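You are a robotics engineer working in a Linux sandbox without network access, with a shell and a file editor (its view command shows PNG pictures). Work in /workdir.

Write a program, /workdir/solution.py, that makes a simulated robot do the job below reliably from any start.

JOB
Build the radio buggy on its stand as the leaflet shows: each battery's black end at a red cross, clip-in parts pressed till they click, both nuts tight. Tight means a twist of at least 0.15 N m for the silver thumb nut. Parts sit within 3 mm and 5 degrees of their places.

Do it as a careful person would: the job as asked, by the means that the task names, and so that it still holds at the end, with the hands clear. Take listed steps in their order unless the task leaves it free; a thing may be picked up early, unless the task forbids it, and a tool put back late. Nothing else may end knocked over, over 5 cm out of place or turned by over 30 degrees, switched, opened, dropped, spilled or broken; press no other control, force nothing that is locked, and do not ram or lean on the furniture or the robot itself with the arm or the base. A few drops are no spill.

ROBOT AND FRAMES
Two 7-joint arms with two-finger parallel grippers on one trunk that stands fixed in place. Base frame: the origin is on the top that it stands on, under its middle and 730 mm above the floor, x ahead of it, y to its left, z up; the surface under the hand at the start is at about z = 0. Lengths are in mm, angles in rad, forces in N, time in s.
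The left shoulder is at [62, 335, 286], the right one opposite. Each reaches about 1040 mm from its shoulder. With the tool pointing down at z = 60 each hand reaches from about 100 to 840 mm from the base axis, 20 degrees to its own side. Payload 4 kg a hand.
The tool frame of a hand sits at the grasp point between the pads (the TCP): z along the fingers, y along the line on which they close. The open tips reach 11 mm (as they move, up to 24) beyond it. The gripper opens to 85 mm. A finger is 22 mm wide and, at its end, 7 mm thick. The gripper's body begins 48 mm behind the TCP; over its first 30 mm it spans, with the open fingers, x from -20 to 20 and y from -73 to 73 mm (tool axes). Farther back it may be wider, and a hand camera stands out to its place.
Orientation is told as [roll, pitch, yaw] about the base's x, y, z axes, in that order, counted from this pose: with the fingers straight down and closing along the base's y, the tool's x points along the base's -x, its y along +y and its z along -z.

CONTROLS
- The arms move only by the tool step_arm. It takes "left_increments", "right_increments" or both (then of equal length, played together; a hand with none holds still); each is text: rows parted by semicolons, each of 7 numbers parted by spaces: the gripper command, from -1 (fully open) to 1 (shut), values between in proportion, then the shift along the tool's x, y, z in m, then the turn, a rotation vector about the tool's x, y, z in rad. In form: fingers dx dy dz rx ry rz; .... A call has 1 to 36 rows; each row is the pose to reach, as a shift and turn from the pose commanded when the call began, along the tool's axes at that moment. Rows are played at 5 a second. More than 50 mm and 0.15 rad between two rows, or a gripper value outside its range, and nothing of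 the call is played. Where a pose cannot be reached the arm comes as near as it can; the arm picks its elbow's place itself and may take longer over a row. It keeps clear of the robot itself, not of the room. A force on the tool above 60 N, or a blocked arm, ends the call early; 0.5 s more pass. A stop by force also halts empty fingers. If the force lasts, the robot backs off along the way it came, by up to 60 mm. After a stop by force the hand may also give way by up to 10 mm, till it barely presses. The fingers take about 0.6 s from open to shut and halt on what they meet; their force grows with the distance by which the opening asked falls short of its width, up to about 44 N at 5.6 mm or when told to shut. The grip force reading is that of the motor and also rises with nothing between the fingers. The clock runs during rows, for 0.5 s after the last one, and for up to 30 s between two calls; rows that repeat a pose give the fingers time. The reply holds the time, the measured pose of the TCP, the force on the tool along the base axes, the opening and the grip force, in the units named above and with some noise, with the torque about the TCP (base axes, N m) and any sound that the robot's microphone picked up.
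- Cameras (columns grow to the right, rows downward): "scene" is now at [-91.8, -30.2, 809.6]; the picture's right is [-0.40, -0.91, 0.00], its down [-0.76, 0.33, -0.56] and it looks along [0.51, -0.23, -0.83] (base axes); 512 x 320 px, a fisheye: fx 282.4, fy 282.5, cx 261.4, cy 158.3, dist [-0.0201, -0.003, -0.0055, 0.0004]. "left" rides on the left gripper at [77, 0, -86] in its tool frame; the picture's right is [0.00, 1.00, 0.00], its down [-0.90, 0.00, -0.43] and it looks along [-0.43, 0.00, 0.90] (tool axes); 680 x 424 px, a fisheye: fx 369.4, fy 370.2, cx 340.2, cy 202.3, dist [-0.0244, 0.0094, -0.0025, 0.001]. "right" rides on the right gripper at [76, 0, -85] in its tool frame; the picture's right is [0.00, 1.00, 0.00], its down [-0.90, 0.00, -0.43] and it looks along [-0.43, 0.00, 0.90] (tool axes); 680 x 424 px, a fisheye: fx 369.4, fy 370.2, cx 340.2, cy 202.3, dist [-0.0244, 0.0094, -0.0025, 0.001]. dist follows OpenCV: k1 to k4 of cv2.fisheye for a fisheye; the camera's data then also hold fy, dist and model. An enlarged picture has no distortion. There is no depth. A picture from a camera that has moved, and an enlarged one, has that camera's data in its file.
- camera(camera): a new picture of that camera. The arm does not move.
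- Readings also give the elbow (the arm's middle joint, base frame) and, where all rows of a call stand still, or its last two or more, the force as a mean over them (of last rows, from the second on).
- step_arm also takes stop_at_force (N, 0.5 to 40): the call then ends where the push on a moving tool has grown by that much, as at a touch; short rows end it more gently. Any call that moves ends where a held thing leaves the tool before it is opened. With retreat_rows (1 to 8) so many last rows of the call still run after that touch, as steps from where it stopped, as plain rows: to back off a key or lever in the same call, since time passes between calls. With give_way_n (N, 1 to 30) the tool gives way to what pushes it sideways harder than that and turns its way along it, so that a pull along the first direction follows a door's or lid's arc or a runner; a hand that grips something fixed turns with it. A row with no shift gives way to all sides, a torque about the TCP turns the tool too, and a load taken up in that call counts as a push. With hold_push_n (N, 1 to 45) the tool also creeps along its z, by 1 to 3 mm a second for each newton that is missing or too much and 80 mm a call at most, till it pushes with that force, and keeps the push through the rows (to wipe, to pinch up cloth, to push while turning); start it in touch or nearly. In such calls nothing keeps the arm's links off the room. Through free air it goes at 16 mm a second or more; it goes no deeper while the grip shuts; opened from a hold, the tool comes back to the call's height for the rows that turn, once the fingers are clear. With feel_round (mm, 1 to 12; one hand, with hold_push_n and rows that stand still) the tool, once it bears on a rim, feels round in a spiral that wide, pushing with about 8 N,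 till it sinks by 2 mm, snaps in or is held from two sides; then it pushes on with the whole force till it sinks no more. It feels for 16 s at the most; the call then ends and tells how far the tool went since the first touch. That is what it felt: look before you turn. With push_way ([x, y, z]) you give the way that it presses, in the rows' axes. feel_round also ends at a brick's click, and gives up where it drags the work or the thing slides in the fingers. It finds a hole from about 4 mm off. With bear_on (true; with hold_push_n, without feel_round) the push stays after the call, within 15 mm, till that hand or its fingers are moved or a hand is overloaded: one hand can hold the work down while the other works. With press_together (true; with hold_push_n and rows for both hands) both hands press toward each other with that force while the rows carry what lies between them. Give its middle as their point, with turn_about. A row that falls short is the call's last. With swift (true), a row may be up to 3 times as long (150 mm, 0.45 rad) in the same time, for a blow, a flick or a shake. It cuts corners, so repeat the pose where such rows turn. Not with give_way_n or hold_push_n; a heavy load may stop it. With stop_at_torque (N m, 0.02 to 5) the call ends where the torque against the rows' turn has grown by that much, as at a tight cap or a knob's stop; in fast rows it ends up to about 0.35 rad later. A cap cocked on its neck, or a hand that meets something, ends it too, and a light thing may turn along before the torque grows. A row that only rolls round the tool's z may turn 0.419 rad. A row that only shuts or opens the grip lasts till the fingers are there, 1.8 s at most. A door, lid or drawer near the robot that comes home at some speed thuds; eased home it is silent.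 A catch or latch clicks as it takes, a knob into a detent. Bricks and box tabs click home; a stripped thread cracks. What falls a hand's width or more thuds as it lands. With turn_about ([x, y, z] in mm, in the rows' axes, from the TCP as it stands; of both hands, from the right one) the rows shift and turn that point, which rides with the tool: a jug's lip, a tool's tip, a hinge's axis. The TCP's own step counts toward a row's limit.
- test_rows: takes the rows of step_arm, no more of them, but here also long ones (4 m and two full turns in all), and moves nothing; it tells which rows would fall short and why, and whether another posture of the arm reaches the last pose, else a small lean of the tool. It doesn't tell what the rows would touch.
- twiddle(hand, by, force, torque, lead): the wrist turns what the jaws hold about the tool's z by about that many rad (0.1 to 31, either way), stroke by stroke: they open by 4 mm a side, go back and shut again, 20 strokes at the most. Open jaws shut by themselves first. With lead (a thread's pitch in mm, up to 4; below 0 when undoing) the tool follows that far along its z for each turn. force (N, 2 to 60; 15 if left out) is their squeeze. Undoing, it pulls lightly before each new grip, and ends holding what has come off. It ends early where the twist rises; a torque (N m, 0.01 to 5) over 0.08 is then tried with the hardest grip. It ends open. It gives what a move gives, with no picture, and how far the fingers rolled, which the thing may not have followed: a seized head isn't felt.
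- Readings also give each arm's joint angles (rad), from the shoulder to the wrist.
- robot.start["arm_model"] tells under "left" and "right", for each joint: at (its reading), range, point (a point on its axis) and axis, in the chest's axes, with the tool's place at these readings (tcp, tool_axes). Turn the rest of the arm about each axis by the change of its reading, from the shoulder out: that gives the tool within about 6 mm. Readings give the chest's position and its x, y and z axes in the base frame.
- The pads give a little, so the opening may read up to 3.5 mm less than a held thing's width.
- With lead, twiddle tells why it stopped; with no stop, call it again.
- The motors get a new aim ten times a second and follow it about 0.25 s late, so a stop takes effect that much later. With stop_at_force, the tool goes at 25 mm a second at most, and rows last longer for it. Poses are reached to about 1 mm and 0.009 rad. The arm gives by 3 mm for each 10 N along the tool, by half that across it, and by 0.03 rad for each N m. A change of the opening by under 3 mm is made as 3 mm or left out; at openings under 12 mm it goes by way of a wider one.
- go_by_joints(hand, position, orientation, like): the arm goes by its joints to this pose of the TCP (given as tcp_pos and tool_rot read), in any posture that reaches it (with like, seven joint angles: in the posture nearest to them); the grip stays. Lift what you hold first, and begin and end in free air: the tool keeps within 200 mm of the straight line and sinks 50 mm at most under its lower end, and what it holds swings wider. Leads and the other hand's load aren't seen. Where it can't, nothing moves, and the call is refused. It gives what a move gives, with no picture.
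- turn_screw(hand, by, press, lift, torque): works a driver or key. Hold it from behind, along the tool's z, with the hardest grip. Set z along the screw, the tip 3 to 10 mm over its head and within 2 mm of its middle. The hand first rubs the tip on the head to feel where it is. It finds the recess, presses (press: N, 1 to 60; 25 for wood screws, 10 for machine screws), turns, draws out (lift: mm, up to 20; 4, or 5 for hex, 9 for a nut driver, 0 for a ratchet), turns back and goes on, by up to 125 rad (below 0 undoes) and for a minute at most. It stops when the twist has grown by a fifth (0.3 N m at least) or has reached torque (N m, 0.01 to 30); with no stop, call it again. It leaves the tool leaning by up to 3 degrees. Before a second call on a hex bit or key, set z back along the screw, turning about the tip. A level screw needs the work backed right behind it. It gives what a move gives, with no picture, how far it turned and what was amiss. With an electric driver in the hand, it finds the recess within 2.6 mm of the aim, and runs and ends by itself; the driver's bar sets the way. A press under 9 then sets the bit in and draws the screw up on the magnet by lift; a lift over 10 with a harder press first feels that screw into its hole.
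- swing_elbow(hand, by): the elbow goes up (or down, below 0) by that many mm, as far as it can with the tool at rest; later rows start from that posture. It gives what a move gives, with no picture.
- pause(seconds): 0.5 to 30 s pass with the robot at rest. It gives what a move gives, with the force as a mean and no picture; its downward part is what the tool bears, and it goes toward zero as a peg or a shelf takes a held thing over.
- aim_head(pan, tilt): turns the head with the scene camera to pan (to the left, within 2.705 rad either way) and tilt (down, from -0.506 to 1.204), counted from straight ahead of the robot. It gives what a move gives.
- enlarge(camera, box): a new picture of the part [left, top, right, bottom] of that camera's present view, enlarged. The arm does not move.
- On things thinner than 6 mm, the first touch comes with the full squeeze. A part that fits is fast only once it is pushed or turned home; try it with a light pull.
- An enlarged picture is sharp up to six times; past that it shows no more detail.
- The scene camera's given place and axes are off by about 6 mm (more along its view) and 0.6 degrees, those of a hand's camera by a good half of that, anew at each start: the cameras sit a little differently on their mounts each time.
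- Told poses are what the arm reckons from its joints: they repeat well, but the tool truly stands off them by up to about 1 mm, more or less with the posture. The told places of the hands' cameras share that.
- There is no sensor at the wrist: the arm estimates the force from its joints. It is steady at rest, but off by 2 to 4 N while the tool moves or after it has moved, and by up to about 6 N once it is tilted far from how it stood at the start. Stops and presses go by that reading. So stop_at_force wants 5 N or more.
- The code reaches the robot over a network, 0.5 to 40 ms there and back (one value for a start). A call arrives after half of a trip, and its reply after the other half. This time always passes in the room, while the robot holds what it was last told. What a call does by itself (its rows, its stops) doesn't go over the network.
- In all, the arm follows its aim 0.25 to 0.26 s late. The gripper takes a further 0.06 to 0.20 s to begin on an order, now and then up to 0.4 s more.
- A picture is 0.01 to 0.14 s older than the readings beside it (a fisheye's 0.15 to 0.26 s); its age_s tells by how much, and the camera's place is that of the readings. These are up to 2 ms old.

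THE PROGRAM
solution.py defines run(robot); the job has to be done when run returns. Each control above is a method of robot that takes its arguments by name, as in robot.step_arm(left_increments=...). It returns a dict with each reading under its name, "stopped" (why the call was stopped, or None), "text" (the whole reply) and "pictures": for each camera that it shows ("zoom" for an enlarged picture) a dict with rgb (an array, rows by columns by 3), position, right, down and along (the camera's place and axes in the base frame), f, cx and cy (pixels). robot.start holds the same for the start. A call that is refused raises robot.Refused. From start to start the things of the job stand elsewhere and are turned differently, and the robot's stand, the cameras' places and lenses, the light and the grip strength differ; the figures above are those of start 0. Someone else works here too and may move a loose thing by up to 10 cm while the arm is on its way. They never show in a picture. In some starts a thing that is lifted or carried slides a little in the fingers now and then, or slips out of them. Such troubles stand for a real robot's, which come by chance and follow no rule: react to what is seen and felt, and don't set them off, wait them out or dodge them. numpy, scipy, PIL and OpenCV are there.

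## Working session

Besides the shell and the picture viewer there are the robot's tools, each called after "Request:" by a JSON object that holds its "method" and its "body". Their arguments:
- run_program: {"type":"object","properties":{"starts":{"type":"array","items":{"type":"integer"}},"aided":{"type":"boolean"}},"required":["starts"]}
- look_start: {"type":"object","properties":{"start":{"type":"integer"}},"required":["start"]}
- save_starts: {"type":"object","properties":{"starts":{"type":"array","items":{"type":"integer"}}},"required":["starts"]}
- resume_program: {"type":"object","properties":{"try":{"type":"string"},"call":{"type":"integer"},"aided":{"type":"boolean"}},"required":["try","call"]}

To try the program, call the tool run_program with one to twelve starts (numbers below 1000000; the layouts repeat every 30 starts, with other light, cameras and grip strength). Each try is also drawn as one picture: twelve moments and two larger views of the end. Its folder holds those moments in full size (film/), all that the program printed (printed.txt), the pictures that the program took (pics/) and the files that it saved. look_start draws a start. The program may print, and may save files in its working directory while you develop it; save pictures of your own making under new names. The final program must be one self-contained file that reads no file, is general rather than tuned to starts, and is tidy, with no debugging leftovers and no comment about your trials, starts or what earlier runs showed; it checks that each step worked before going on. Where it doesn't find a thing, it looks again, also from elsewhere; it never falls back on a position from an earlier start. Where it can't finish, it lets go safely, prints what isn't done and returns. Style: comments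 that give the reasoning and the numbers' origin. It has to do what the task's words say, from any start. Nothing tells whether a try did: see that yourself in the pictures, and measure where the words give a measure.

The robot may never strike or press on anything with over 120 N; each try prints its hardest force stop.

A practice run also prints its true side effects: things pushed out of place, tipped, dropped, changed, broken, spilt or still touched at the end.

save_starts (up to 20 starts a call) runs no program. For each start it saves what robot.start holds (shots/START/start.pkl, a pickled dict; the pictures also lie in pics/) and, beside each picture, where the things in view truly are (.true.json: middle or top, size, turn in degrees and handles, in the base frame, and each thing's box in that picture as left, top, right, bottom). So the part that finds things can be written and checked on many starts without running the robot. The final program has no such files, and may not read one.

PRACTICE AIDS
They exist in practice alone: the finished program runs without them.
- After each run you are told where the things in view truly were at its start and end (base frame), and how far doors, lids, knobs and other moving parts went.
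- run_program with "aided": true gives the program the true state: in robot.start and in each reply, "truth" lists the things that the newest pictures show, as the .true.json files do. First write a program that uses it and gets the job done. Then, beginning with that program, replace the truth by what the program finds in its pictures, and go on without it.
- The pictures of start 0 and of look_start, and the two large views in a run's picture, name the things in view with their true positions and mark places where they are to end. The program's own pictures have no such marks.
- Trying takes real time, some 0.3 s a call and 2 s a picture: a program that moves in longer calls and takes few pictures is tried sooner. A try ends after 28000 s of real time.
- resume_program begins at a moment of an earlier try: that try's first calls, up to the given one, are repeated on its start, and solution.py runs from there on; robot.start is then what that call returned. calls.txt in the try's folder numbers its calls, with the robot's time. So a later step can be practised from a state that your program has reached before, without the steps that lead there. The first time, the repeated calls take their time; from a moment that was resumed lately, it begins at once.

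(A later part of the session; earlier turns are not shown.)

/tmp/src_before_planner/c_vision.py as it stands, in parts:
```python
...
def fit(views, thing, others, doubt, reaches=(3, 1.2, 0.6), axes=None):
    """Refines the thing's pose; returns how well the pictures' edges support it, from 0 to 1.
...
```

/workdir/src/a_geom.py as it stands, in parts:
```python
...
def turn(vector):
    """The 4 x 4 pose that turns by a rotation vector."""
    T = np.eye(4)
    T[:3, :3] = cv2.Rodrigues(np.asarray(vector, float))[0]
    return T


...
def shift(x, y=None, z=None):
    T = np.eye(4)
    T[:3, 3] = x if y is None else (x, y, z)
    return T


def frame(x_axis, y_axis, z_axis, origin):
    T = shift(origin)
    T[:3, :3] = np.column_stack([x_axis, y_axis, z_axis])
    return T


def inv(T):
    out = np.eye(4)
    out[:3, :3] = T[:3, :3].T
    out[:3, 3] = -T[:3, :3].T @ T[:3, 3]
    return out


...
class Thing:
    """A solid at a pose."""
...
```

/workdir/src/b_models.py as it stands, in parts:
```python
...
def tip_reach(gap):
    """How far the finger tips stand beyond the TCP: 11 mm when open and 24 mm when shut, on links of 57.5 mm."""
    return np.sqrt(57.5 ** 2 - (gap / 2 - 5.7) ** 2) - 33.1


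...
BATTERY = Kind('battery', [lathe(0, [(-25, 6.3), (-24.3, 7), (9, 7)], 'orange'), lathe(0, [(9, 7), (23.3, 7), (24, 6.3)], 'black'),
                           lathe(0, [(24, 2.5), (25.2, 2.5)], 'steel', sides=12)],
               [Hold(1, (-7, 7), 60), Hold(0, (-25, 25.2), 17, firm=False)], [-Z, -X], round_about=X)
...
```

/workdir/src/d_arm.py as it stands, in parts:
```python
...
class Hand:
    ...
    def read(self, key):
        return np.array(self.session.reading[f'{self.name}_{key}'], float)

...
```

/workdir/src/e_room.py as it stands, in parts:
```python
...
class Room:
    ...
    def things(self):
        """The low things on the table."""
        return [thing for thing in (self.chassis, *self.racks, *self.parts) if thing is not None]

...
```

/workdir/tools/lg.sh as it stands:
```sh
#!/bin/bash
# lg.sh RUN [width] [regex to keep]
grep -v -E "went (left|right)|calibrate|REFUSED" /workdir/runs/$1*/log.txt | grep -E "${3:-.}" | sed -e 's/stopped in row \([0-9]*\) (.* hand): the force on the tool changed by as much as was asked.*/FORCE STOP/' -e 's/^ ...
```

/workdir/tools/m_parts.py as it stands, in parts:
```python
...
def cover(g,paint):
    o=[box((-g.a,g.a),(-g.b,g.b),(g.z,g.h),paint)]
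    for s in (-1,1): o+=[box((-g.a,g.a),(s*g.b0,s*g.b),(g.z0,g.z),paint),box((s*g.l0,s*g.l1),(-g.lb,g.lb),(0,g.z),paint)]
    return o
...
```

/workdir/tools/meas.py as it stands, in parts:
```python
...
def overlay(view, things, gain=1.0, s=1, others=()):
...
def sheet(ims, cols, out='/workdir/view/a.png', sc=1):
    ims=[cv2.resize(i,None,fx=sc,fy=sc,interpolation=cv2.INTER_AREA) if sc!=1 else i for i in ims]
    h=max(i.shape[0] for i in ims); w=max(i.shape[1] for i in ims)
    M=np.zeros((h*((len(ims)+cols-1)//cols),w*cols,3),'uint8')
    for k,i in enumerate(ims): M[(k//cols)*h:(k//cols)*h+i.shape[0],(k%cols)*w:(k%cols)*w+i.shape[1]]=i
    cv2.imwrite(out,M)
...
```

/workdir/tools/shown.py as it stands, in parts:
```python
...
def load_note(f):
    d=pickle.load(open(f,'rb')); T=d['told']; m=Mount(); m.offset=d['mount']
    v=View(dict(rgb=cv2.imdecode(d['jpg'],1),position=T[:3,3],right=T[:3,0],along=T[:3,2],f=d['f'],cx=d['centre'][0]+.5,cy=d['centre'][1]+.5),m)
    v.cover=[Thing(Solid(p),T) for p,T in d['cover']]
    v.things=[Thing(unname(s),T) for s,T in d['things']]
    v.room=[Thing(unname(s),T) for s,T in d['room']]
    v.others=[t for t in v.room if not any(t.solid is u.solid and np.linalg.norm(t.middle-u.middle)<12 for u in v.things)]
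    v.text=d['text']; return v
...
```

Request:
{"method": "run_program", "body": {"starts": [38,47,48,13]}}

```text
start 38: the program ran to its end; ended at 1892 s after 656 calls; force stops 0; side effects: none; picture: runs/037_start38/film.png
truly, at the start (base frame, mm): geared rear axle middle [198.0, 203.0, 24.0], turned -111.0 degrees; plain front axle middle [295.0, 363.0, 24.0], turned -95.0 degrees; buggy body middle [67.0, -144.0, 16.0], turned 156.0 degrees; toy motor middle [216.0, -3.0, 8.0], turned 96.0 degrees; gearbox cover middle [528.0, 285.0, 14.0], turned -17.0 degrees; axle clamp middle [290.0, 475.0, 11.0], turned -102.0 degrees; orange battery middle [617.0, 248.0, 7.0], turned -180.0 degrees; orange battery middle [401.0, 194.0, 7.0], turned 172.0 degrees; orange battery middle [392.0, 167.0, 7.0], turned -34.0 degrees; radio receiver middle [280.0, -223.0, 9.0], turned -78.0 degrees; buggy bumper middle [586.0, -268.0, 7.0], turned 23.0 degrees; silver thumb nut middle [252.0, -107.0, 14.0], turned -105.0 degrees; silver thumb nut middle [398.0, -106.0, 14.0], turned -117.0 degrees; buggy aerial middle [450.0, -245.0, 58.0], turned -90.0 degrees; buggy wing middle [387.0, -346.0, 12.0], turned 119.0 degrees; buggy chassis middle [310.0, 50.0, 54.0], turned -90.0 degrees
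truly, at the end (base frame, mm): geared rear axle middle [311.0, 132.0, 45.0], turned -89.0 degrees; plain front axle middle [311.0, -31.0, 45.0], turned 90.0 degrees; buggy body middle [311.0, 41.0, 68.0], turned -90.0 degrees; toy motor middle [308.0, 116.0, 45.0], turned -90.0 degrees; gearbox cover middle [310.0, 126.0, 47.0], turned -90.0 degrees; axle clamp middle [311.0, -32.0, 44.0], turned 91.0 degrees; orange battery middle [310.0, 58.0, 39.0], turned -90.0 degrees; orange battery middle [328.0, 58.0, 39.0], turned -90.0 degrees; orange battery middle [293.0, 58.0, 39.0], turned -90.0 degrees; radio receiver middle [310.0, 12.0, 41.0], turned -90.0 degrees; buggy bumper middle [311.0, -65.0, 39.0], turned -90.0 degrees; silver thumb nut middle [310.0, 94.0, 81.0], turned 114.0 degrees; silver thumb nut middle [310.0, -10.0, 81.0], turned 104.0 degrees; buggy aerial middle [324.0, 126.0, 114.0], turned 180.0 degrees; buggy wing middle [310.0, 161.0, 65.0], turned 90.0 degrees
rear axle: the battery was in the way
built

start 47: the program ran to its end; ended at 1897 s after 534 calls; force stops 0; side effects: none; picture: runs/037_start47/film.png
truly, at the start (base frame, mm): geared rear axle middle [235.0, 28.0, 24.0], turned -80.0 degrees; plain front axle middle [127.0, 150.0, 24.0], turned -91.0 degrees; buggy body middle [143.0, -479.0, 16.0], turned -90.0 degrees; toy motor middle [51.0, 249.0, 8.0], turned -49.0 degrees; gearbox cover middle [214.0, 363.0, 14.0], turned -64.0 degrees; axle clamp middle [410.0, 291.0, 11.0], turned 74.0 degrees; orange battery middle [247.0, 116.0, 7.0], turned 126.0 degrees; orange battery middle [367.0, 10.0, 13.0], turned 88.0 degrees; orange battery middle [310.0, -126.0, 7.0], turned -169.0 degrees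; radio receiver middle [291.0, -230.0, 9.0], turned 122.0 degrees; buggy bumper middle [-48.0, -341.0, 7.0], turned -168.0 degrees; silver thumb nut middle [340.0, -382.0, 24.0], turned 86.0 degrees; silver thumb nut middle [480.0, -479.0, 14.0], turned 63.0 degrees; buggy aerial middle [350.0, -445.0, 58.0], turned -90.0 degrees; buggy wing middle [284.0, -472.0, 12.0], turned 170.0 degrees; buggy leaflet middle [502.0, -189.0, 133.0], turned -88.0 degrees
truly, at the end (base frame, mm): geared rear axle middle [210.0, -68.0, 45.0], turned -90.0 degrees; plain front axle middle [209.0, -232.0, 45.0], turned -90.0 degrees; buggy body middle [143.0, -479.0, 16.0], turned -90.0 degrees; toy motor middle [208.0, -84.0, 45.0], turned -90.0 degrees; gearbox cover middle [210.0, -74.0, 47.0], turned -90.0 degrees; axle clamp middle [210.0, -232.0, 44.0], turned -90.0 degrees; orange battery middle [215.0, -131.0, 46.0], turned -105.0 degrees; orange battery middle [192.0, -142.0, 39.0], turned -91.0 degrees; orange battery middle [228.0, -142.0, 43.0], turned -97.0 degrees; radio receiver middle [340.0, -190.0, 9.0], turned 120.0 degrees; buggy bumper middle [-48.0, -341.0, 7.0], turned -168.0 degrees; silver thumb nut middle [340.0, -382.0, 24.0], turned 86.0 degrees; silver thumb nut middle [480.0, -479.0, 14.0], turned 63.0 degrees; buggy aerial middle [350.0, -445.0, 58.0], turned -90.0 degrees; buggy wing middle [284.0, -472.0, 12.0], turned 170.0 degrees; buggy chassis middle [210.0, -150.0, 54.0], turned -90.0 degrees
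motor: it does not lie as it did
front axle: the receiver was in the way
battery: stopped (left hand): the held thing left the tool; the commanded pose is now the measured one
battery: it has slipped out
battery: it is not in its place
battery: the fingers met something
battery: the fingers met something
battery: the fingers missed it
battery: the fingers met something
battery: the fingers met something
battery: the fingers met something
battery: the fingers met something
battery: the fingers missed it
olution.py", line 1863, in do_next
    raise Trouble(f'the {step.kind.name} could not be fitted')
<run_path>.Trouble: the battery could not be fitted

start 48: the program ran to its end; ended at 1885 s after 646 calls; force stops 0; side effects: none; picture: runs/037_start48/film.png
truly, at the start (base frame, mm): geared rear axle middle [267.0, 45.0, 24.0], turned -91.0 degrees; plain front axle middle [279.0, 200.0, 24.0], turned -95.0 degrees; buggy body middle [211.0, -474.0, 16.0], turned -69.0 degrees; toy motor middle [152.0, -46.0, 8.0], turned 70.0 degrees; gearbox cover middle [348.0, 281.0, 14.0], turned -107.0 degrees; axle clamp middle [48.0, 161.0, 11.0], turned 165.0 degrees; orange battery middle [409.0, 237.0, 7.0], turned 27.0 degrees; orange battery middle [295.0, 126.0, 7.0], turned -38.0 degrees; orange battery middle [440.0, 8.0, 7.0], turned -109.0 degrees; radio receiver middle [371.0, -122.0, 9.0], turned -52.0 degrees; buggy bumper middle [475.0, -526.0, 7.0], turned 7.0 degrees; silver thumb nut middle [347.0, -307.0, 14.0], turned -22.0 degrees; silver thumb nut middle [545.0, -386.0, 14.0], turned -29.0 degrees; buggy aerial middle [400.0, -445.0, 58.0], turned -90.0 degrees; buggy wing middle [376.0, -244.0, 12.0], turned -76.0 degrees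; buggy leaflet middle [552.0, -124.0, 133.0], turned -90.0 degrees
truly, at the end (base frame, mm): geared rear axle middle [262.0, -68.0, 45.0], turned -91.0 degrees; plain front axle middle [259.0, -231.0, 45.0], turned -91.0 degrees; buggy body middle [260.0, -159.0, 68.0], turned -91.0 degrees; toy motor middle [259.0, -84.0, 45.0], turned -90.0 degrees; gearbox cover middle [261.0, -74.0, 47.0], turned 90.0 degrees; axle clamp middle [259.0, -232.0, 44.0], turned 89.0 degrees; orange battery middle [260.0, -142.0, 39.0], turned -91.0 degrees; orange battery middle [278.0, -142.0, 39.0], turned -90.0 degrees; orange battery middle [242.0, -142.0, 39.0], turned -91.0 degrees; radio receiver middle [260.0, -188.0, 41.0], turned -91.0 degrees; buggy bumper middle [259.0, -265.0, 39.0], turned -91.0 degrees; silver thumb nut middle [261.0, -106.0, 81.0], turned -152.0 degrees; silver thumb nut middle [259.0, -210.0, 81.0], turned -6.0 degrees; buggy aerial middle [275.0, -74.0, 114.0], turned 53.0 degrees; buggy wing middle [261.0, -39.0, 65.0], turned 90.0 degrees
front axle: the wing was in the way
built

start 13: the program ran to its end; ended at 1821 s after 640 calls; force stops 0; side effects: none; picture: runs/037_start13/film.png
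truly, at the start (base frame, mm): geared rear axle middle [267.0, 54.0, 24.0], turned -90.0 degrees; plain front axle middle [305.0, 173.0, 24.0], turned -100.0 degrees; buggy body middle [255.0, -476.0, 16.0], turned -120.0 degrees; toy motor middle [402.0, 298.0, 8.0], turned -78.0 degrees; gearbox cover middle [99.0, -48.0, 14.0], turned 153.0 degrees; axle clamp middle [154.0, 234.0, 11.0], turned -13.0 degrees; orange battery middle [494.0, 233.0, 7.0], turned 28.0 degrees; orange battery middle [365.0, 144.0, 7.0], turned 87.0 degrees; orange battery middle [426.0, -61.0, 7.0], turned -86.0 degrees; radio receiver middle [221.0, -98.0, 9.0], turned -165.0 degrees; buggy bumper middle [369.0, -522.0, 7.0], turned 2.0 degrees; silver thumb nut middle [416.0, -229.0, 14.0], turned 176.0 degrees; silver thumb nut middle [380.0, -369.0, 14.0], turned -87.0 degrees; buggy aerial middle [450.0, -445.0, 58.0], turned -90.0 degrees; buggy wing middle [251.0, -238.0, 12.0], turned 2.0 degrees; buggy leaflet middle [606.0, -134.0, 133.0], turned -86.0 degrees
truly, at the end (base frame, mm): geared rear axle middle [310.0, -68.0, 45.0], turned -90.0 degrees; plain front axle middle [309.0, -231.0, 45.0], turned -91.0 degrees; buggy body middle [311.0, -158.0, 68.0], turned -91.0 degrees; toy motor middle [309.0, -83.0, 45.0], turned -89.0 degrees; gearbox cover middle [311.0, -73.0, 47.0], turned 90.0 degrees; axle clamp middle [310.0, -231.0, 44.0], turned -90.0 degrees; orange battery middle [310.0, -142.0, 39.0], turned -90.0 degrees; orange battery middle [328.0, -142.0, 39.0], turned -90.0 degrees; orange battery middle [293.0, -141.0, 39.0], turned -90.0 degrees; radio receiver middle [310.0, -187.0, 41.0], turned 90.0 degrees; buggy bumper middle [310.0, -264.0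, 39.0], turned -90.0 degrees; silver thumb nut middle [311.0, -105.0, 81.0], turned 41.0 degrees; silver thumb nut middle [310.0, -209.0, 81.0], turned 147.0 degrees; buggy aerial middle [325.0, -74.0, 114.0], turned -30.0 degrees; buggy wing middle [311.0, -39.0, 65.0], turned 90.0 degrees
rear axle: the receiver was in the way
front axle: the wing was in the way
built
```

```bash
cd /workdir; tools/lg.sh 037_start47 190 | awk '/CHECKPOINT 5/{f=1} f' | grep -v -E 'went|^ File|search' | cut -c1-170 | head -120
```

```text
 CHECKPOINT 5 call 289 cpu 328 mem 580
294 inspect battery receiver(340,-190,8)0.99 battery(310,-125,6)0.85
294 plan battery left 0.08 True 0.00 0.00 1
300 approach 0.89 0.50 0.01 3.54
303 grasp False 14.00 14 [-0.22 0.03 -0.24] [-0.9 0.1 -0.3]
305 in hand [0.72 0.92 0.93 0.93] [-0.57 -0.26 -0.27] [-0.01 -0.09 0.34]
307 <go_by_joints> stopped (left hand): the held thing left the tool; the commanded pose is now the measured one
307 TROUBLE battery stopped (left hand): the held thing left the tool; the commanded pose is now the measured one
311 inspect battery battery(366,8,6)0.78
313 settle 0.78 0.89 [366.89 9.29 13.01] [14.95 -8.64 -0.98]
313 plan battery left 1.00 True 0.30 0.00 1
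316 approach 0.89 1.31 0.00 4.17
319 grasp False 13.60 14 [-0.47 0.22 -0.38] [-0.2 -1.2 0.8]
321 in hand [0.82 0.82 0.82 0.78] [0. 0. 0.] [0. 0. 0.]
326 in hand [0.82 0.8 0.84 0.83] [0. 0. 0.] [-0. -0. -0.]
326 buggy 0.76 [0.88 0.02 0.31] 0.47
326 line up [-0.04 1.37 19.72] [-0.01 0.16 -0.62]
328 down False [0.26 0.17 4.22] [-1.8 0.7 4.4]
332 buggy 0.80 [2.29 -0.08 0.34] 0.42
332 placed 0.90 [-0.1 -0.01 -0.24] 0.90 4.00
335 <step_arm> FORCE STOP
336 <step_arm> heard: snap
336 pressed 27 [0.42 -0.48 -1.15] [-0.9 8. 27.9]
338 buggy 0.80 [0.83 -0.23 -0.29] 0.46
338 placed 0.90 [-0.14 -0.33 -0.69] 0.94 0
 CHECKPOINT 6 call 339 cpu 404 mem 580
343 inspect battery battery(246,113,6)0.86
343 plan battery right 0.16 True 0.00 0.00 1
350 approach 0.88 2.58 0.01 4.11
353 grasp False 14.00 14 [-0.03 -0.49 0.23] [-1.1 -0.4 0.6]
354 <step_arm> stopped in row 3 (right hand): the held thing left the tool; the commanded pose is now the measured one
354 TROUBLE battery it has slipped out
361 inspect battery battery(244,110,6)0.86
361 plan battery right 0.13 True 0.00 0.00 1
368 approach 0.85 3.73 0.01 4.00
371 grasp False 14.00 14 [0.41 0.37 -0.09] [-1.6 0. 1.1]
373 in hand [0.67 0.78 0.79 0.82] [-12.46 -0.35 15.73] [-0. -6.86 0.06]
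377 in hand [0.77 0.83 0.8 0.83] [-0.02 0.19 0.01] [-0.09 -0.11 0.79]
377 buggy 0.80 [-0.22 0.14 0.21] 0.04
377 line up [-0.16 0.18 19.78] [-0.01 -0.02 -0.98]
379 <step_arm> FORCE STOP
379 down True [0.74 -0.12 4.18] [-1.2 -0.9 1.4]
383 buggy 0.71 [0.46 0.14 0.25] 0.04
383 placed 0.51 [0.24 -0.64 0.63] 0.62 4.00
383 TROUBLE battery it is not in its place
386 inspect battery battery(229,-143,38)0.89 battery(219,-116,38)0.78
388 settle 0.89 0.79 [229.18 -143.21 38.34] [0.36 -0.09 0.33]
390 inspect battery battery(229,-143,38)0.89 battery(219,-116,38)0.78
392 settle 0.78 0.63 [219.97 -116.2 41.39] [22.65 21.58 4.64]
394 inspect battery battery(229,-143,38)0.88 battery(220,-116,41)0.78
396 settle 0.78 0.69 [220.1 -116.03 52.12] [1.06 -4.93 -1.51]
399 approach 0.67 0.57 0.01 0.98
401 <step_arm> FORCE STOP
401 grasp True 28.00 14 [0.09 0.16 -4.74] [-1.9 -0.2 3.2]
403 TROUBLE battery the fingers met something
406 inspect battery battery(228,-142,38)0.90 battery(220,-115,52)0.76
408 settle 0.90 0.80 [228.97 -142.87 38.17] [0.21 -0.05 0.28]
410 inspect battery battery(229,-143,38)0.88 battery(220,-116,52)0.75
412 settle 0.75 0.64 [220.23 -116.38 52.34] [-0.18 0.05 0.4]
415 approach 0.76 0.79 0.00 0.81
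417 <step_arm> FORCE STOP
417 grasp True 28.00 14 [-0.17 0.73 -5.16] [-0.3 0.6 1.6]
419 TROUBLE battery the fingers met something
422 inspect battery battery(228,-143,38)0.88 battery(219,-116,38)0.79
424 settle 0.88 0.84 [228.74 -142.81 45.04] [2.61 5.48 0.4]
426 inspect battery battery(229,-143,38)0.86 battery(219,-116,38)0.75
428 settle 0.75 0.72 [218.26 -115.24 27.49] [8.12 7.86 -3.06]
428 plan battery left 48.24 False 0.11 0.00 1
434 approach 0.94 0.51 0.01 0.79
437 grasp False 0.00 14 [-2.41 0.92 -5.98] [-1.5 -1.3 8.4]
439 TROUBLE battery the fingers missed it
444 inspect battery battery(227,-142,38)0.87 battery(217,-116,38)0.79
446 settle 0.87 0.82 [227.96 -142.32 43.91] [6.02 13.71 0.3]
448 inspect battery battery(228,-142,38)0.84 battery(219,-116,38)0.78
450 settle 0.78 0.85 [220.27 -117.72 29.74] [1.62 -0.15 5.49]
450 plan battery left 50.13 False 0.05 0.00 1
456 approach 0.92 0.85 0.01 0.68
458 <step_arm> FORCE STOP
458 grasp True 28.00 14 [0.55 -0.81 -12.19] [-0.6 0.1 1.2]
460 TROUBLE battery the fingers met something
465 inspect battery battery(227,-142,38)0.85 battery(217,-116,38)0.80
467 settle 0.85 0.80 [227.95 -142.06 44.46] [-2.42 -24.31 -0.63]
469 inspect battery battery(228,-142,38)0.84 battery(219,-115,38)0.74
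471 settle 0.74 0.71 [219.17 -115.45 51.29] [16.01 -3.35 -0.42]
474 approach 0.79 1.25 0.01 0.91
476 <step_arm> FORCE STOP
476 grasp True 27.60 14 [0.22 0.19 -3.92] [-0.2 -0.4 2.8]
478 TROUBLE battery the fingers met something
481 inspect battery battery(228,-142,38)0.86 battery(218,-115,51)0.82
483 settle 0.86 0.83 [228.28 -141.81 43.99] [6.14 14.89 0.47]
485 inspect battery battery(228,-142,38)0.84 battery(219,-116,51)0.81
487 settle 0.81 0.66 [218.92 -116.11 51.54] [0. 0. 1.37]
490 approach 0.69 0.49 0.01 0.78
492 <step_arm> FORCE STOP
492 grasp True 28.40 14 [0.55 -0.57 -3.82] [-2.3 0.9 3.7]
494 TROUBLE battery the fingers met something
497 inspect battery battery(228,-142,38)0.90 battery(219,-116,51)0.81
499 settle 0.90 0.81 [228.7 -142.45 38.08] [0.56 -0.11 0.42]
501 inspect battery battery(228,-142,37)0.86 battery(219,-115,51)0.82
503 settle 0.82 0.72 [219.15 -115.95 50.71] [0.05 -0.01 0.55]
506 approach 0.79 1.61 0.01 0.98
508 <step_arm> FORCE STOP
508 grasp True 28.00 14 [0.4 0.78 -4.57] [-1.2 0.5 4.5]
510 TROUBLE battery the fingers met something
513 inspect battery battery(228,-142,38)0.85 battery(218,-116,50)0.83
515 settle 0.85 0.81 [228.28 -142.03 44.58] [11.83 40.11 0.99]
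517 inspect battery battery(229,-142,38)0.85 battery(220,-116,50)0.82
519 settle 0.82 0.61 [219.99 -116.23 41.] [-4.24 -12.89 -2.09]
521 inspect battery battery(228,-142,38)0.87 battery(219,-114,41)0.82
523 settle 0.87 0.84 [228.67 -142.03 44.02] [0.06 -12.29 -0.22]
529 approach 0.89 1.13 0.02 0.24
532 grasp False 0.00 14 [1.69 -2.38 -6.99] [0.1 -1.2 9.4]
534 TROUBLE battery the fingers missed it
 Traceback (most recent call last):
 b.do_next(); checkpoint(b, str(15 - len(b.steps)))
 ~~~~~~~~~^^
 raise Trouble(f'the {step.kind.name} could not be fitted')
 <run_path>.Trouble: the battery could not be fitted
```

```bash
cd /workdir && python3 tools/shown.py 037_start47 311 332 338 373 377 383 386 388 399 2>&1 | tail -3
```

```text
(no output)
```

View /workdir/view/a.png

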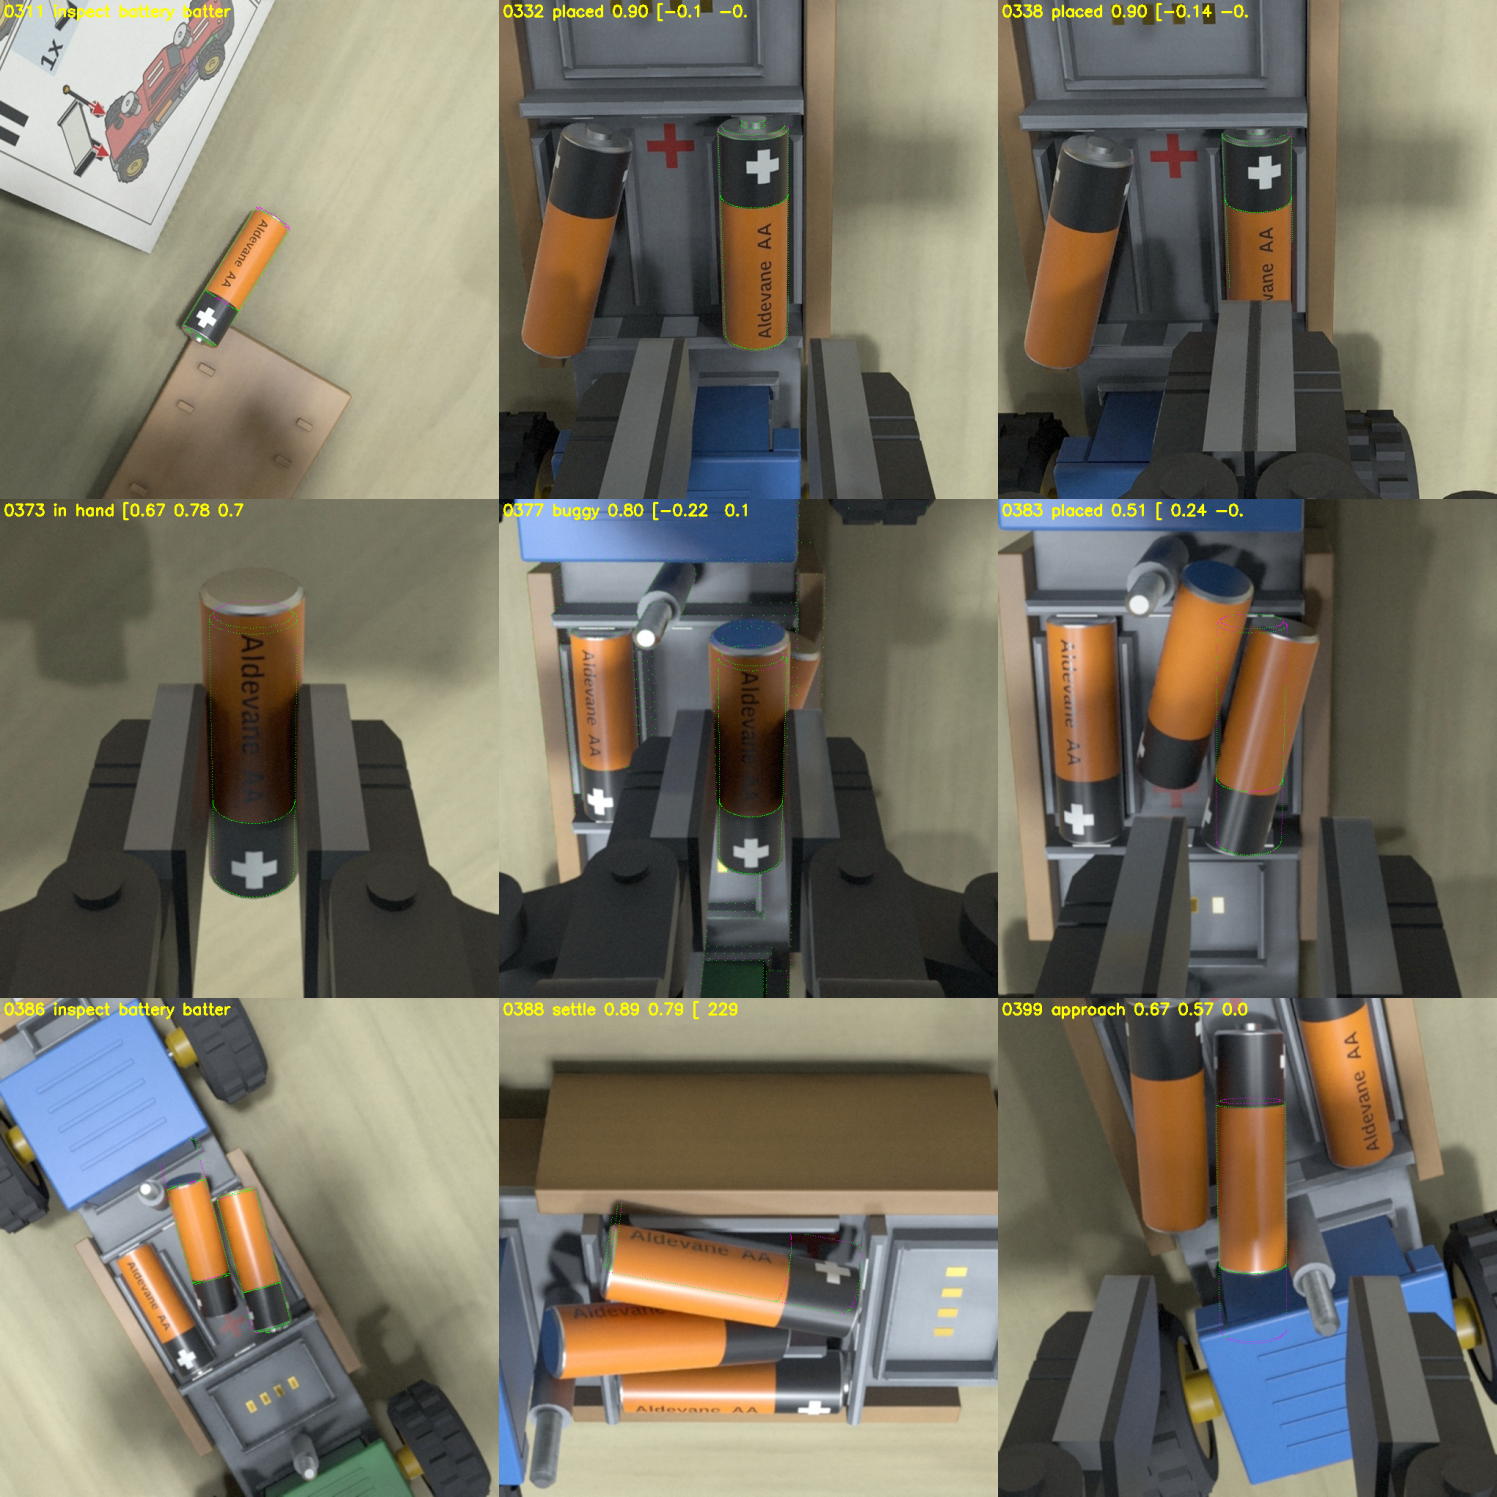

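```bash
cd /workdir && cat src/c_vision.py; cat tools/meas.py | head -50
```

```text
# ---------------------------------------------------------------- fitting models to pictures

class View:
    """An enlarged picture (so a plain pinhole one) with the pose of its camera."""

    def __init__(self, picture, mount=None):
        self.rgb = picture['rgb']
        right, along = unit(picture['right']), unit(picture['along'])
        right = unit(right - along * (right @ along))
        self.told = frame(right, np.cross(along, right), along, picture['position'])
        self.f = picture['f']
        # Pixel centres are at whole numbers here, at halves in the camera's data.
        self.centre = np.array([picture['cx'], picture['cy']]) - 0.5
        self.mount = Mount() if mount is None else mount
        self.size = np.array(self.rgb.shape[1::-1])
        self.cover = []     # parts of the robot that stand in the picture
        # In logarithms, light level and colour cast drop out of every difference.
        self.log = np.log(cv2.GaussianBlur(self.rgb.astype(np.float32), (0, 0), 0.9) + 6)

    @property
    def pose(self):
        return self.told @ self.mount.offset

    def pixels(self, points):
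        local = carry(inv(self.pose), points)
        return self.centre + self.f * local[..., :2] / np.maximum(local[..., 2:], 1)

    def rays(self, pixels):
        """Rays through pixels, of unit depth."""
        flat = (np.asarray(pixels, float) - self.centre) / self.f
        return np.concatenate([flat, np.ones_like(flat[..., :1])], -1) @ self.pose[:3, :3].T

    def on_level(self, pixels, z):
        rays, origin = self.rays(pixels), self.pose[:3, 3]
        return origin + rays * (z - origin[2]) / np.minimum(rays[..., 2:], -1e-3)

    def sees(self, pixels, border=0):
        return ((pixels >= border) & (pixels <= self.size - 1 - border)).all(-1)

    def cast(self, things, pixels):
        """Depth and paint of the nearest of the things at each pixel; the table where there is none."""
        rays, origin = self.rays(pixels), self.pose[:3, 3]
        depth, paint = np.full(len(rays), np.inf), np.full(len(rays), PAINTS.index('table'))
        for thing in things:
            off = np.linalg.norm(np.cross(unit(rays), thing.middle - origin), axis=1)
            near = np.flatnonzero(off < thing.solid.radius)
            if len(near):
                reach, its_paint = thing.cast(origin, rays[near])
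                closer = reach < depth[near]
                depth[near[closer]], paint[near[closer]] = reach[closer], its_paint[closer]
        return depth, paint


class Mount:
    """How a camera truly sits relative to its told pose, and the gains that take the colour cast out of its pictures."""

    def __init__(self):
        self.offset, self.gains = np.eye(4), np.ones(3)


def sample(image, pixels):
    pixels = pixels.astype(np.float32)
    return cv2.remap(image, pixels[..., 0], pixels[..., 1], cv2.INTER_LINEAR, borderMode=cv2.BORDER_REPLICATE)


def stress_hue(steps):
    """Log colour steps with the change of hue stressed: shadows and shading change only brightness."""
    grey = steps.mean(-1, keepdims=True)
    return (grey + 2.5 * (steps - grey)) / np.sqrt(3)


class Edges:
    """Points on the visible edges of a thing, each with the picture's edges that lie near it.

    Offsets are in mm at the point's distance, along the edge's normal in the picture.
    """

    def __init__(self, view, thing, others, reach, count=400):
        solid, eye = thing.solid, view.pose[:3, 3]
        ends = solid.corners[solid.ends]
        facing = np.einsum('esk,ek->es', solid.sides, carry(inv(thing.pose), eye) - ends[:, 0]) > 0
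        drawn = (facing[:, 0] != facing[:, 1]) | (facing.all(1) & solid.creased)
        at = view.pixels(carry(thing.pose, ends))
        drawn &= ((at.max(1) > 0) & (at.min(1) < view.size)).all(1)
        drawn = np.flatnonzero(drawn)
        self.count = 0
        if not len(drawn):
            return
        length = np.linalg.norm(ends[drawn, 1] - ends[drawn, 0], axis=1).sum()
        edge, share = solid.along_edges(drawn, max(0.5, length / (2 * count)))
        direction = unit(ends[edge, 1] - ends[edge, 0]) @ thing.pose[:3, :3].T
        points = carry(thing.pose, ends[edge, 0] + share[:, None] * (ends[edge, 1] - ends[edge, 0]))
        pixels = view.pixels(points)
        tangent = view.pixels(points + direction) - pixels
        depth = (points - eye) @ view.pose[:3, 2]
        scale = view.f / np.maximum(depth, 1)
        keep = np.flatnonzero(view.sees(pixels, 4) & (depth > 20) & (np.linalg.norm(tangent, axis=1) > 0.25 * scale))
        scene = [thing, *(other for other in others if other is not thing), *view.cover]
        keep = keep[view.cast(scene, pixels[keep])[0] > depth[keep] - 0.4]
        self.count = len(keep)
        if not self.count:
            return
        self.points = points[keep]
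        self.pixels, tangent, scale = pixels[keep], unit(tangent[keep]), scale[keep, None]
        self.normal = tangent[:, ::-1] * (1, -1)
        # How the offset changes when the point moves, and when all faces of the thing move outwards.
        flat = (self.pixels - view.centre) / view.f
        self.slope = np.c_[self.normal, -(self.normal * flat).sum(1)] @ view.pose[:3, :3].T
        a, b = solid.sides[edge[keep]].transpose(1, 0, 2) @ thing.pose[:3, :3].T
        self.growth_slope = (self.slope * (a + b)).sum(1) / np.maximum(1 + (a * b).sum(1), 0.5)
        before, after = (view.cast(scene, self.pixels + side * 0.25 * scale * self.normal)[1] for side in (-1, 1))
        self.paints = np.c_[before, after]
        self._find_steps(view, tangent, scale, reach)

    def _find_steps(self, view, tangent, scale, reach):
        half = int(np.clip(reach * np.median(scale), 3, 60)) + 2
        across = np.arange(-half, half + 1)[None, :, None] * self.normal[:, None]
        profile = np.mean([sample(view.log, self.pixels[:, None] + across + t * tangent[:, None])
                           for t in (-3, -1.5, 0, 1.5, 3)], axis=0)
        steps = stress_hue(profile[:, 2:] - profile[:, :-2])
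        strength = np.linalg.norm(steps, axis=2)
        # Between two paints the step must go the way that their colours lead one to expect.
        before, after = self.paints.T
        expected = stress_hue(LOG_COLOURS[after] - LOG_COLOURS[before])
        self.telling = (np.linalg.norm(expected, axis=1) > 0.35) & ~SHINY[before] & ~SHINY[after]
        agreeing = np.einsum('nsk,nk->ns', steps, unit(expected)).clip(0)
        strength = np.where(self.telling[:, None], agreeing ** 2 / (strength + 1e-6) + 0.1 * strength, strength)
        left, here, right = strength[:, :-2], strength[:, 1:-1], strength[:, 2:]
        peaks = np.where((here > left) & (here >= right), here, 0)
        best = np.argsort(-peaks, axis=1)[:, :8]
        left, here, right, peaks = (np.take_along_axis(a, best, 1) for a in (left, here, right, peaks))
        fine = (0.5 * (left - right) / np.minimum(left - 2 * here + right, -1e-6)).clip(-0.5, 0.5)
        self.offsets = (best - (half - 2) + fine) / scale
        # Grain and wood texture make steps of up to about 0.03; real edges 0.1 and more.
        self.trust = peaks ** 2 / (peaks ** 2 + 0.06 ** 2) * (0.5 + 0.5 * peaks / (peaks.max(1, keepdims=True) + 1e-6))
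        self.trust *= np.where(before != after, 1, 0.6)[:, None]
        self.pixel_size = 1 / scale[:, 0]

    def match(self, predicted, blur):
        """Each point's likely offset and the weight it deserves, if it lies near the predicted offset."""
        blur = np.maximum(blur, 0.7 * self.pixel_size)[:, None]
        odds = self.trust * np.exp(-0.5 * ((self.offsets - predicted[:, None]) / blur) ** 2)
        total = odds.sum(1)
        return (odds * self.offsets).sum(1) / (total + 1e-9), total / (total + 0.15)

    def slopes(self, origin):
        """How the offsets change with three shifts, three turns about the origin, and growth."""
        return np.c_[self.slope, np.cross(self.points - origin, self.slope), self.growth_slope]

    def support(self):
        """The share of the points between two paints that have a clear edge of the picture on them."""
        blur = np.maximum(0.4, 1.2 * self.pixel_size)[:, None]
        found = (self.trust * np.exp(-0.5 * (self.offsets / blur) ** 2)).max(1).clip(0, 0.6) / 0.6
        weight = np.where(self.paints[:, 0] != self.paints[:, 1], 1, 0.25)
        return found @ weight / weight.sum()


def solve_edges(terms, stiffness, pull, reach):
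    """The step in the unknowns that best lays the models' edges on the pictures' edges.

    terms: (Edges, slopes of their offsets by the unknowns). The prior, a stiffness matrix, draws the
    step towards pull. Matching starts as wide as the reach and narrows, so that no single wrong edge decides.
    """
    step = np.zeros(len(pull))
    for blur in np.geomspace(reach / 2, min(0.2, reach / 2), 10):
        normal, side = stiffness.copy(), stiffness @ pull
        for edges, slopes in terms:
            offsets, weights = edges.match(slopes @ step, blur)
            # Errors along one edge go together, so a view counts like some 40 points of 0.15 mm each.
            weights = weights * min(1, 40 / edges.count) / 0.15 ** 2
            normal += slopes.T @ (slopes * weights[:, None])
            side += slopes.T @ (weights * offsets)
        step = np.linalg.solve(normal, side)
    return step


def fit(views, thing, others, doubt, reaches=(3, 1.2, 0.6), axes=None):
    """Refines the thing's pose; returns how well the pictures' edges support it, from 0 to 1.

    doubt: how far its middle may be off and how far it may be turned, along the given axes (the base's by default).
    others: what else may be in sight.
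    """
    centred = shift(thing.solid.middle)
    start = thing.pose @ centred
    basis = np.eye(7)
    if axes is not None:
        basis[:6, :6] = np.kron(np.eye(2), axes[:3, :3])
    # Model errors and blur make a thing look some 0.2 mm stouter or slimmer, which must not be taken for its distance.
    stiffness = basis @ np.diag(np.r_[doubt, 0.2] ** -2) @ basis.T
    for reach in (*reaches, None):
        found = [Edges(view, thing, others, reach or 1) for view in views]
        found = [edges for edges in found if edges.count > 10]
        if not found:
            return 0.0
        if reach is None:
            return float(np.mean([edges.support() for edges in found]))
        pose = thing.pose @ centred
        pull = np.r_[start[:3, 3] - pose[:3, 3], rotvec(start @ inv(pose)), 0]
        terms = [(edges, edges.slopes(pose[:3, 3])) for edges in found]
        thing.pose = nudged(pose, solve_edges(terms, stiffness, pull, reach)[:6]) @ inv(centred)


def solve_mount(shots, guess):
    """A hand camera's offset and the level chassis' pose, from (told camera pose, chassis as that camera sees it) pairs."""
    def poses(v):
        return shift(v[:3]) @ turn(v[3:6]), nudged(guess, np.r_[v[6:9], 0, 0, v[9]])

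    def misfit(v):
        offset, chassis = poses(v)
        errors = [inv(chassis) @ told @ offset @ seen for told, seen in shots]
        # The arm's own reckoning is good to about 0.5 mm, a fitted tilt to 0.005 rad; the cameras sit some 4 mm and 0.006 rad off.
        return np.r_[np.concatenate([np.r_[e[:3, 3] / 0.5, rotvec(e) / 0.005] for e in errors]),
                     v[:3] / 4, v[3:6] / 0.006, v[6:8] / 10, (chassis[2, 3] - DECK) / 0.5]

    return poses(least_squares(misfit, np.zeros(10), x_scale='jac').x)
import sys, json, glob, pickle
import numpy as np, cv2
np.set_printoptions(suppress=True, precision=2, linewidth=200)
exec(''.join(open(f).read() for f in sorted(glob.glob('/workdir/src/[a-y]_*.py')))); import time
def load(f, mount=None):
    p=json.load(open(f[:-4]+'.json')); p['rgb']=cv2.imread(f)[...,::-1].copy()
    v=View(p,mount); v.name=f; v.meta=p; return v
def overlay(view, things, gain=1.0, s=1, others=()):
    im=np.clip(255*(view.rgb[...,::-1]/255.*gain)**0.75,0,255).astype('uint8')
    im=cv2.resize(im,None,fx=s,fy=s,interpolation=cv2.INTER_CUBIC)
    for t in things:
        e=Edges(view,t,[o for o in [*things,*others] if o is not t],1,count=1500)
        if not e.count: continue
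        m,w=e.match(np.zeros(e.count),0.3)
        for p,ww in zip(e.pixels,w):
            x,y=np.round((p+0.5)*s-0.5).astype(int)
            if 0<=y<im.shape[0] and 0<=x<im.shape[1]: im[y,x]=(0,255,0) if ww>0.5 else (255,0,255)
    return im
def sheet(ims, cols, out='/workdir/view/a.png', sc=1):
    ims=[cv2.resize(i,None,fx=sc,fy=sc,interpolation=cv2.INTER_AREA) if sc!=1 else i for i in ims]
    h=max(i.shape[0] for i in ims); w=max(i.shape[1] for i in ims)
    M=np.zeros((h*((len(ims)+cols-1)//cols),w*cols,3),'uint8')
    for k,i in enumerate(ims): M[(k//cols)*h:(k//cols)*h+i.shape[0],(k%cols)*w:(k%cols)*w+i.shape[1]]=i
    cv2.imwrite(out,M)
def bundle(items, mounts=(), reaches=(3,1.5,1,0.6,0.6), psig=1.0, vsig=0.0, lens=0.01, verbose=True):
    """items: list of dict(build, params, pose, views, doubt); fits params, poses, mounts (+ per view shift)"""
    for it in items: it.setdefault('p0',dict(it['params'])); it.setdefault('pose0',it['pose'].copy())
    views=list({id(v):v for it in items for v in it['views']}.values())
    for v in views: v.told0=getattr(v,'told0',v.told.copy())
    for rnd,reach in enumerate(reaches):
        n=7*len(mounts)+3*len(views); idx=[]
        for it in items: idx.append(n); n+=6+len(it['params'])
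        sig=np.ones(n); pull=np.zeros(n); terms=[]
        for k,m in enumerate(mounts):
            sig[7*k:7*k+7]=[5,5,8,.01,.01,.01,lens]; pull[7*k:7*k+7]=-np.r_[m.offset[:3,3],rotvec(m.offset),m.lens-1]
        for k,v in enumerate(views):
            o=7*len(mounts)+3*k; sig[o:o+3]=max(vsig,1e-3); pull[o:o+3]=v.told0[:3,3]-v.told[:3,3]
        for it,i in zip(items,idx):
            P=it['params']; solid=Solid(it['build'](**P)); th=Thing(solid,it['pose']); it['thing']=th
            dV=[np.vstack([c for c,_ in it['build'](**{**P,k:P[k]+1e-3})])-solid.corners for k in P]
            sig[i:i+6]=it['doubt']; pull[i:i+6]=np.r_[it['pose0'][:3,3]-th.pose[:3,3],rotvec(it['pose0']@inv(th.pose))]
            sig[i+6:i+6+len(P)]=psig if reach<=1.6 else 1e-3; pull[i+6:i+6+len(P)]=[it['p0'][k]-P[k] for k in P]
            for v in it['views']:
                e=Edges(v,th,it.get('others',[]),reach,count=1200)
                if e.count<10: continue
                J=np.zeros((e.count,n)); J[:,i:i+6]=e.pose_slopes(th.pose[:3,3])
                for k,m in enumerate(mounts):
                    if v.mount is m: J[:,7*k:7*k+7]=e.mount_slopes(v)
                o=7*len(mounts)+3*views.index(v); J[:,o:o+3]=-e.slope
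                a=solid.ends[e.edge]
```

```bash
cd /workdir && for d in runs/03[2-7]*; do [ -f $d/log.txt ] && echo "$d steps=$(grep -c CHECKPOINT $d/log.txt) grasps=$(grep -c ' grasp ' $d/log.txt)" && grep -E -B1 'TROUBLE.*(left the tool|slipped)' $d/log.txt | grep -v '^--' | cut -c1-130; [ -f $d/log.txt ] && awk '/in hand/' $d/log.txt | python3 -c "
import sys,re
import numpy as np
for l in sys.stdin:
    v=[np.array(x.split(),float) for x in re.findall(r'\[([^\]]*)\]',l)]
    if len(v)==3 and (np.abs(v[1]).max()>2.5 or np.abs(v[2]).max()>3): print('      slide',l.strip()[:130])
"; done
```

```text
runs/032_start1 steps=16 grasps=18
runs/032_start2 steps=16 grasps=17
      slide 498 1320.2  in hand [0.63 0.84 0.89 0.83] [-0.87  0.02  2.81] [ 0.11  1.49 -0.07]
runs/034_start10 steps=13 grasps=13
runs/034_start17 steps=11 grasps=18
 335  914.2  went right 0.92 [ 293.6 -108.7   71.9] took 4.06 at [ 0.57  0.48 -0.42  2.3   0.81  0.48 -1.5 ]
 335  914.2  TROUBLE battery stopped (right hand): the held thing left the tool; the commanded pose is now the measured one
 383 1015.3  went left 1.85 [256.   22.2 123.9] took 4.30 at [ 0.99  0.4  -0.    2.04 -0.01  0.7  -0.99]
 383 1015.3  TROUBLE battery stopped (left hand): the held thing left the tool; the commanded pose is now the measured one
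runs/034_start4 steps=13 grasps=15
runs/034_start7 steps=16 grasps=16
runs/035_start11 steps=15 grasps=18
 325  811.0  went left 0.50 [420.5 130.6  93.5] took 1.89 at [ 0.5   0.54 -0.    1.93  0.    0.68  0.1 ]
 325  811.0  TROUBLE battery stopped (left hand): the held thing left the tool; the commanded pose is now the measured one
runs/035_start18 steps=15 grasps=78
runs/035_start34 steps=1 grasps=1
runs/035_start40 steps=16 grasps=17
runs/035_start47 steps=3 grasps=3
runs/035_start8 steps=7 grasps=8
runs/037_start13 steps=16 grasps=19
      slide 233  658.4  in hand [0.77 0.76 0.84 0.84] [-0.29 -0.12 -1.09] [-0.55  3.39 -0.01]
runs/037_start38 steps=16 grasps=20
runs/037_start47 steps=7 grasps=19
 307  929.1  went left 0.49 [ 225.1 -140.6  121. ] took 3.80 at [ 1.23  0.64 -0.    1.59 -0.    0.91  0.75]
 307  929.1  TROUBLE battery stopped (left hand): the held thing left the tool; the commanded pose is now the measured one
 354 1082.9    <step_arm> stopped in row 3 (right hand): the held thing left the tool; the commanded pose is now the measured one
 354 1082.9  TROUBLE battery it has slipped out
      slide 373 1127.8  in hand [0.67 0.78 0.79 0.82] [-12.46  -0.35  15.73] [-0.   -6.86  0.06]
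runs/037_start48 steps=16 grasps=20
      slide 600 1777.8  in hand [0.47 0.59 0.84 0.81] [ 2.89  1.19 -3.3 ] [ 1.17 -2.39  0.38]
      slide 603 1782.9  in hand [0.8  0.81 0.83 0.84] [-1.78  0.24  1.94] [0.77 3.36 0.25]
```

```bash
cd /workdir && cat > /tmp/t3.py <<'E'
import sys; sys.argv=['x']
exec(open('/workdir/tools/shown.py').read())
for call in (373,377,321):
    f=sorted(glob.glob('/workdir/runs/037_start47/n%04d*'%call),key=lambda f:int(f.split('_')[-1][:-4]))[0]
    v=load_note(f); tool=v.cover[0].pose; p=v.things[0]
    loc=inv(tool)@p.pose; print(call,'fitted in tool',loc[:3,3],'axis',loc[:3,0], 'tip',tip_reach(14))
    base=frame(np.sign(loc[0,0])*X,np.sign(loc[0,0])*Y,Z,(0,0,tip_reach(14)-1))
    res=[]
    for tw in np.arange(-0.6,0.61,0.15):
      for dx in (-6,0,6):
        t=Thing(BATTERY.solid,tool@shift(dx,0,0)@shift(base[:3,3])@turn(Y*tw)@frame(*base[:3,:3].T,(0,0,0)))
        s=fit([v],t,v.others,(3,0.3,1.5,0.006,0.08,0.006),(5,2.5,1.2,0.6),tool)
        l=inv(tool)@t.pose; res.append((s,*l[:3,3],np.degrees(np.arcsin(l[2,0]))))
    print(np.array(sorted(res,reverse=True)[:7]))
E
OMP_NUM_THREADS=1 python3 /tmp/t3.py
```

```text
373 fitted in tool [-13.28  -0.35  39.32] axis [-0.99 -0.   -0.12] tip 24.385302469413865
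[[ 0.82 -2.88 -0.37 24.63 23.23]
 [ 0.81 -4.42 -0.32 24.43 33.71]
 [ 0.81 -3.92 -0.3  26.58 15.71]
 [ 0.79 -3.34 -0.29 25.73 16.87]
 [ 0.79  0.68 -0.27 22.63  0.3 ]
 [ 0.79  0.62 -0.26 22.71  0.16]
 [ 0.79  0.56 -0.25 22.81  0.07]]
377 fitted in tool [-13.3   -0.16  39.33] axis [-0.99 -0.02 -0.12] tip 24.385302469413865
[[ 0.83 -5.25 -0.16 25.27 34.62]
 [ 0.83 -3.85 -0.13 24.66 31.44]
 [ 0.81 -3.81 -0.25 26.68 13.82]
 [ 0.8  -0.03  0.02 23.68 -0.59]
 [ 0.8   0.16  0.02 23.39 -0.08]
 [ 0.8   0.21  0.02 23.31  0.14]
 [ 0.79 -3.29 -0.24 25.67 15.59]]
321 fitted in tool [ 1.09  0.   23.86] axis [ 1.   -0.   -0.01] tip 24.385302469413865
[[  0.82   1.03  -0.21  24.21  -0.23]
 [  0.82   0.97  -0.21  24.29  -0.16]
 [  0.82   0.92  -0.21  24.37  -0.14]
 [  0.82   0.76  -0.22  24.59   0.06]
 [  0.82   0.82  -0.22  24.5   -0.02]
 [  0.82   0.87  -0.22  24.43  -0.09]
 [  0.74   5.03  -0.35  26.08 -24.96]]
```

```bash
cd /workdir && cat > /tmp/t3.py <<'E'
import sys; sys.argv=['x']
exec(open('/workdir/tools/shown.py').read())
ims=[]
for call,hs in ((373,((0.6,-0.26,22.7,0),(-2.88,-0.37,24.63,23.2))),(321,((1,-0.2,24.2,0),(5,-.35,26,-25)))):
    f=sorted(glob.glob('/workdir/runs/037_start47/n%04d*'%call),key=lambda f:int(f.split('_')[-1][:-4]))[0]
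    v=load_note(f); tool=v.cover[0].pose; p=v.things[0]
    loc=inv(tool)@p.pose; s=np.sign(loc[0,0])
    for x,y,z,a in hs:
        t=Thing(BATTERY.solid,tool@shift(x,y,z)@turn(-s*Y*np.radians(a))@frame(s*X,s*Y,Z,(0,0,0)))
        ims.append(overlay(v,[t],others=v.others))
sheet(ims,2)
E
OMP_NUM_THREADS=1 python3 /tmp/t3.py
```

```text
(no output)
```

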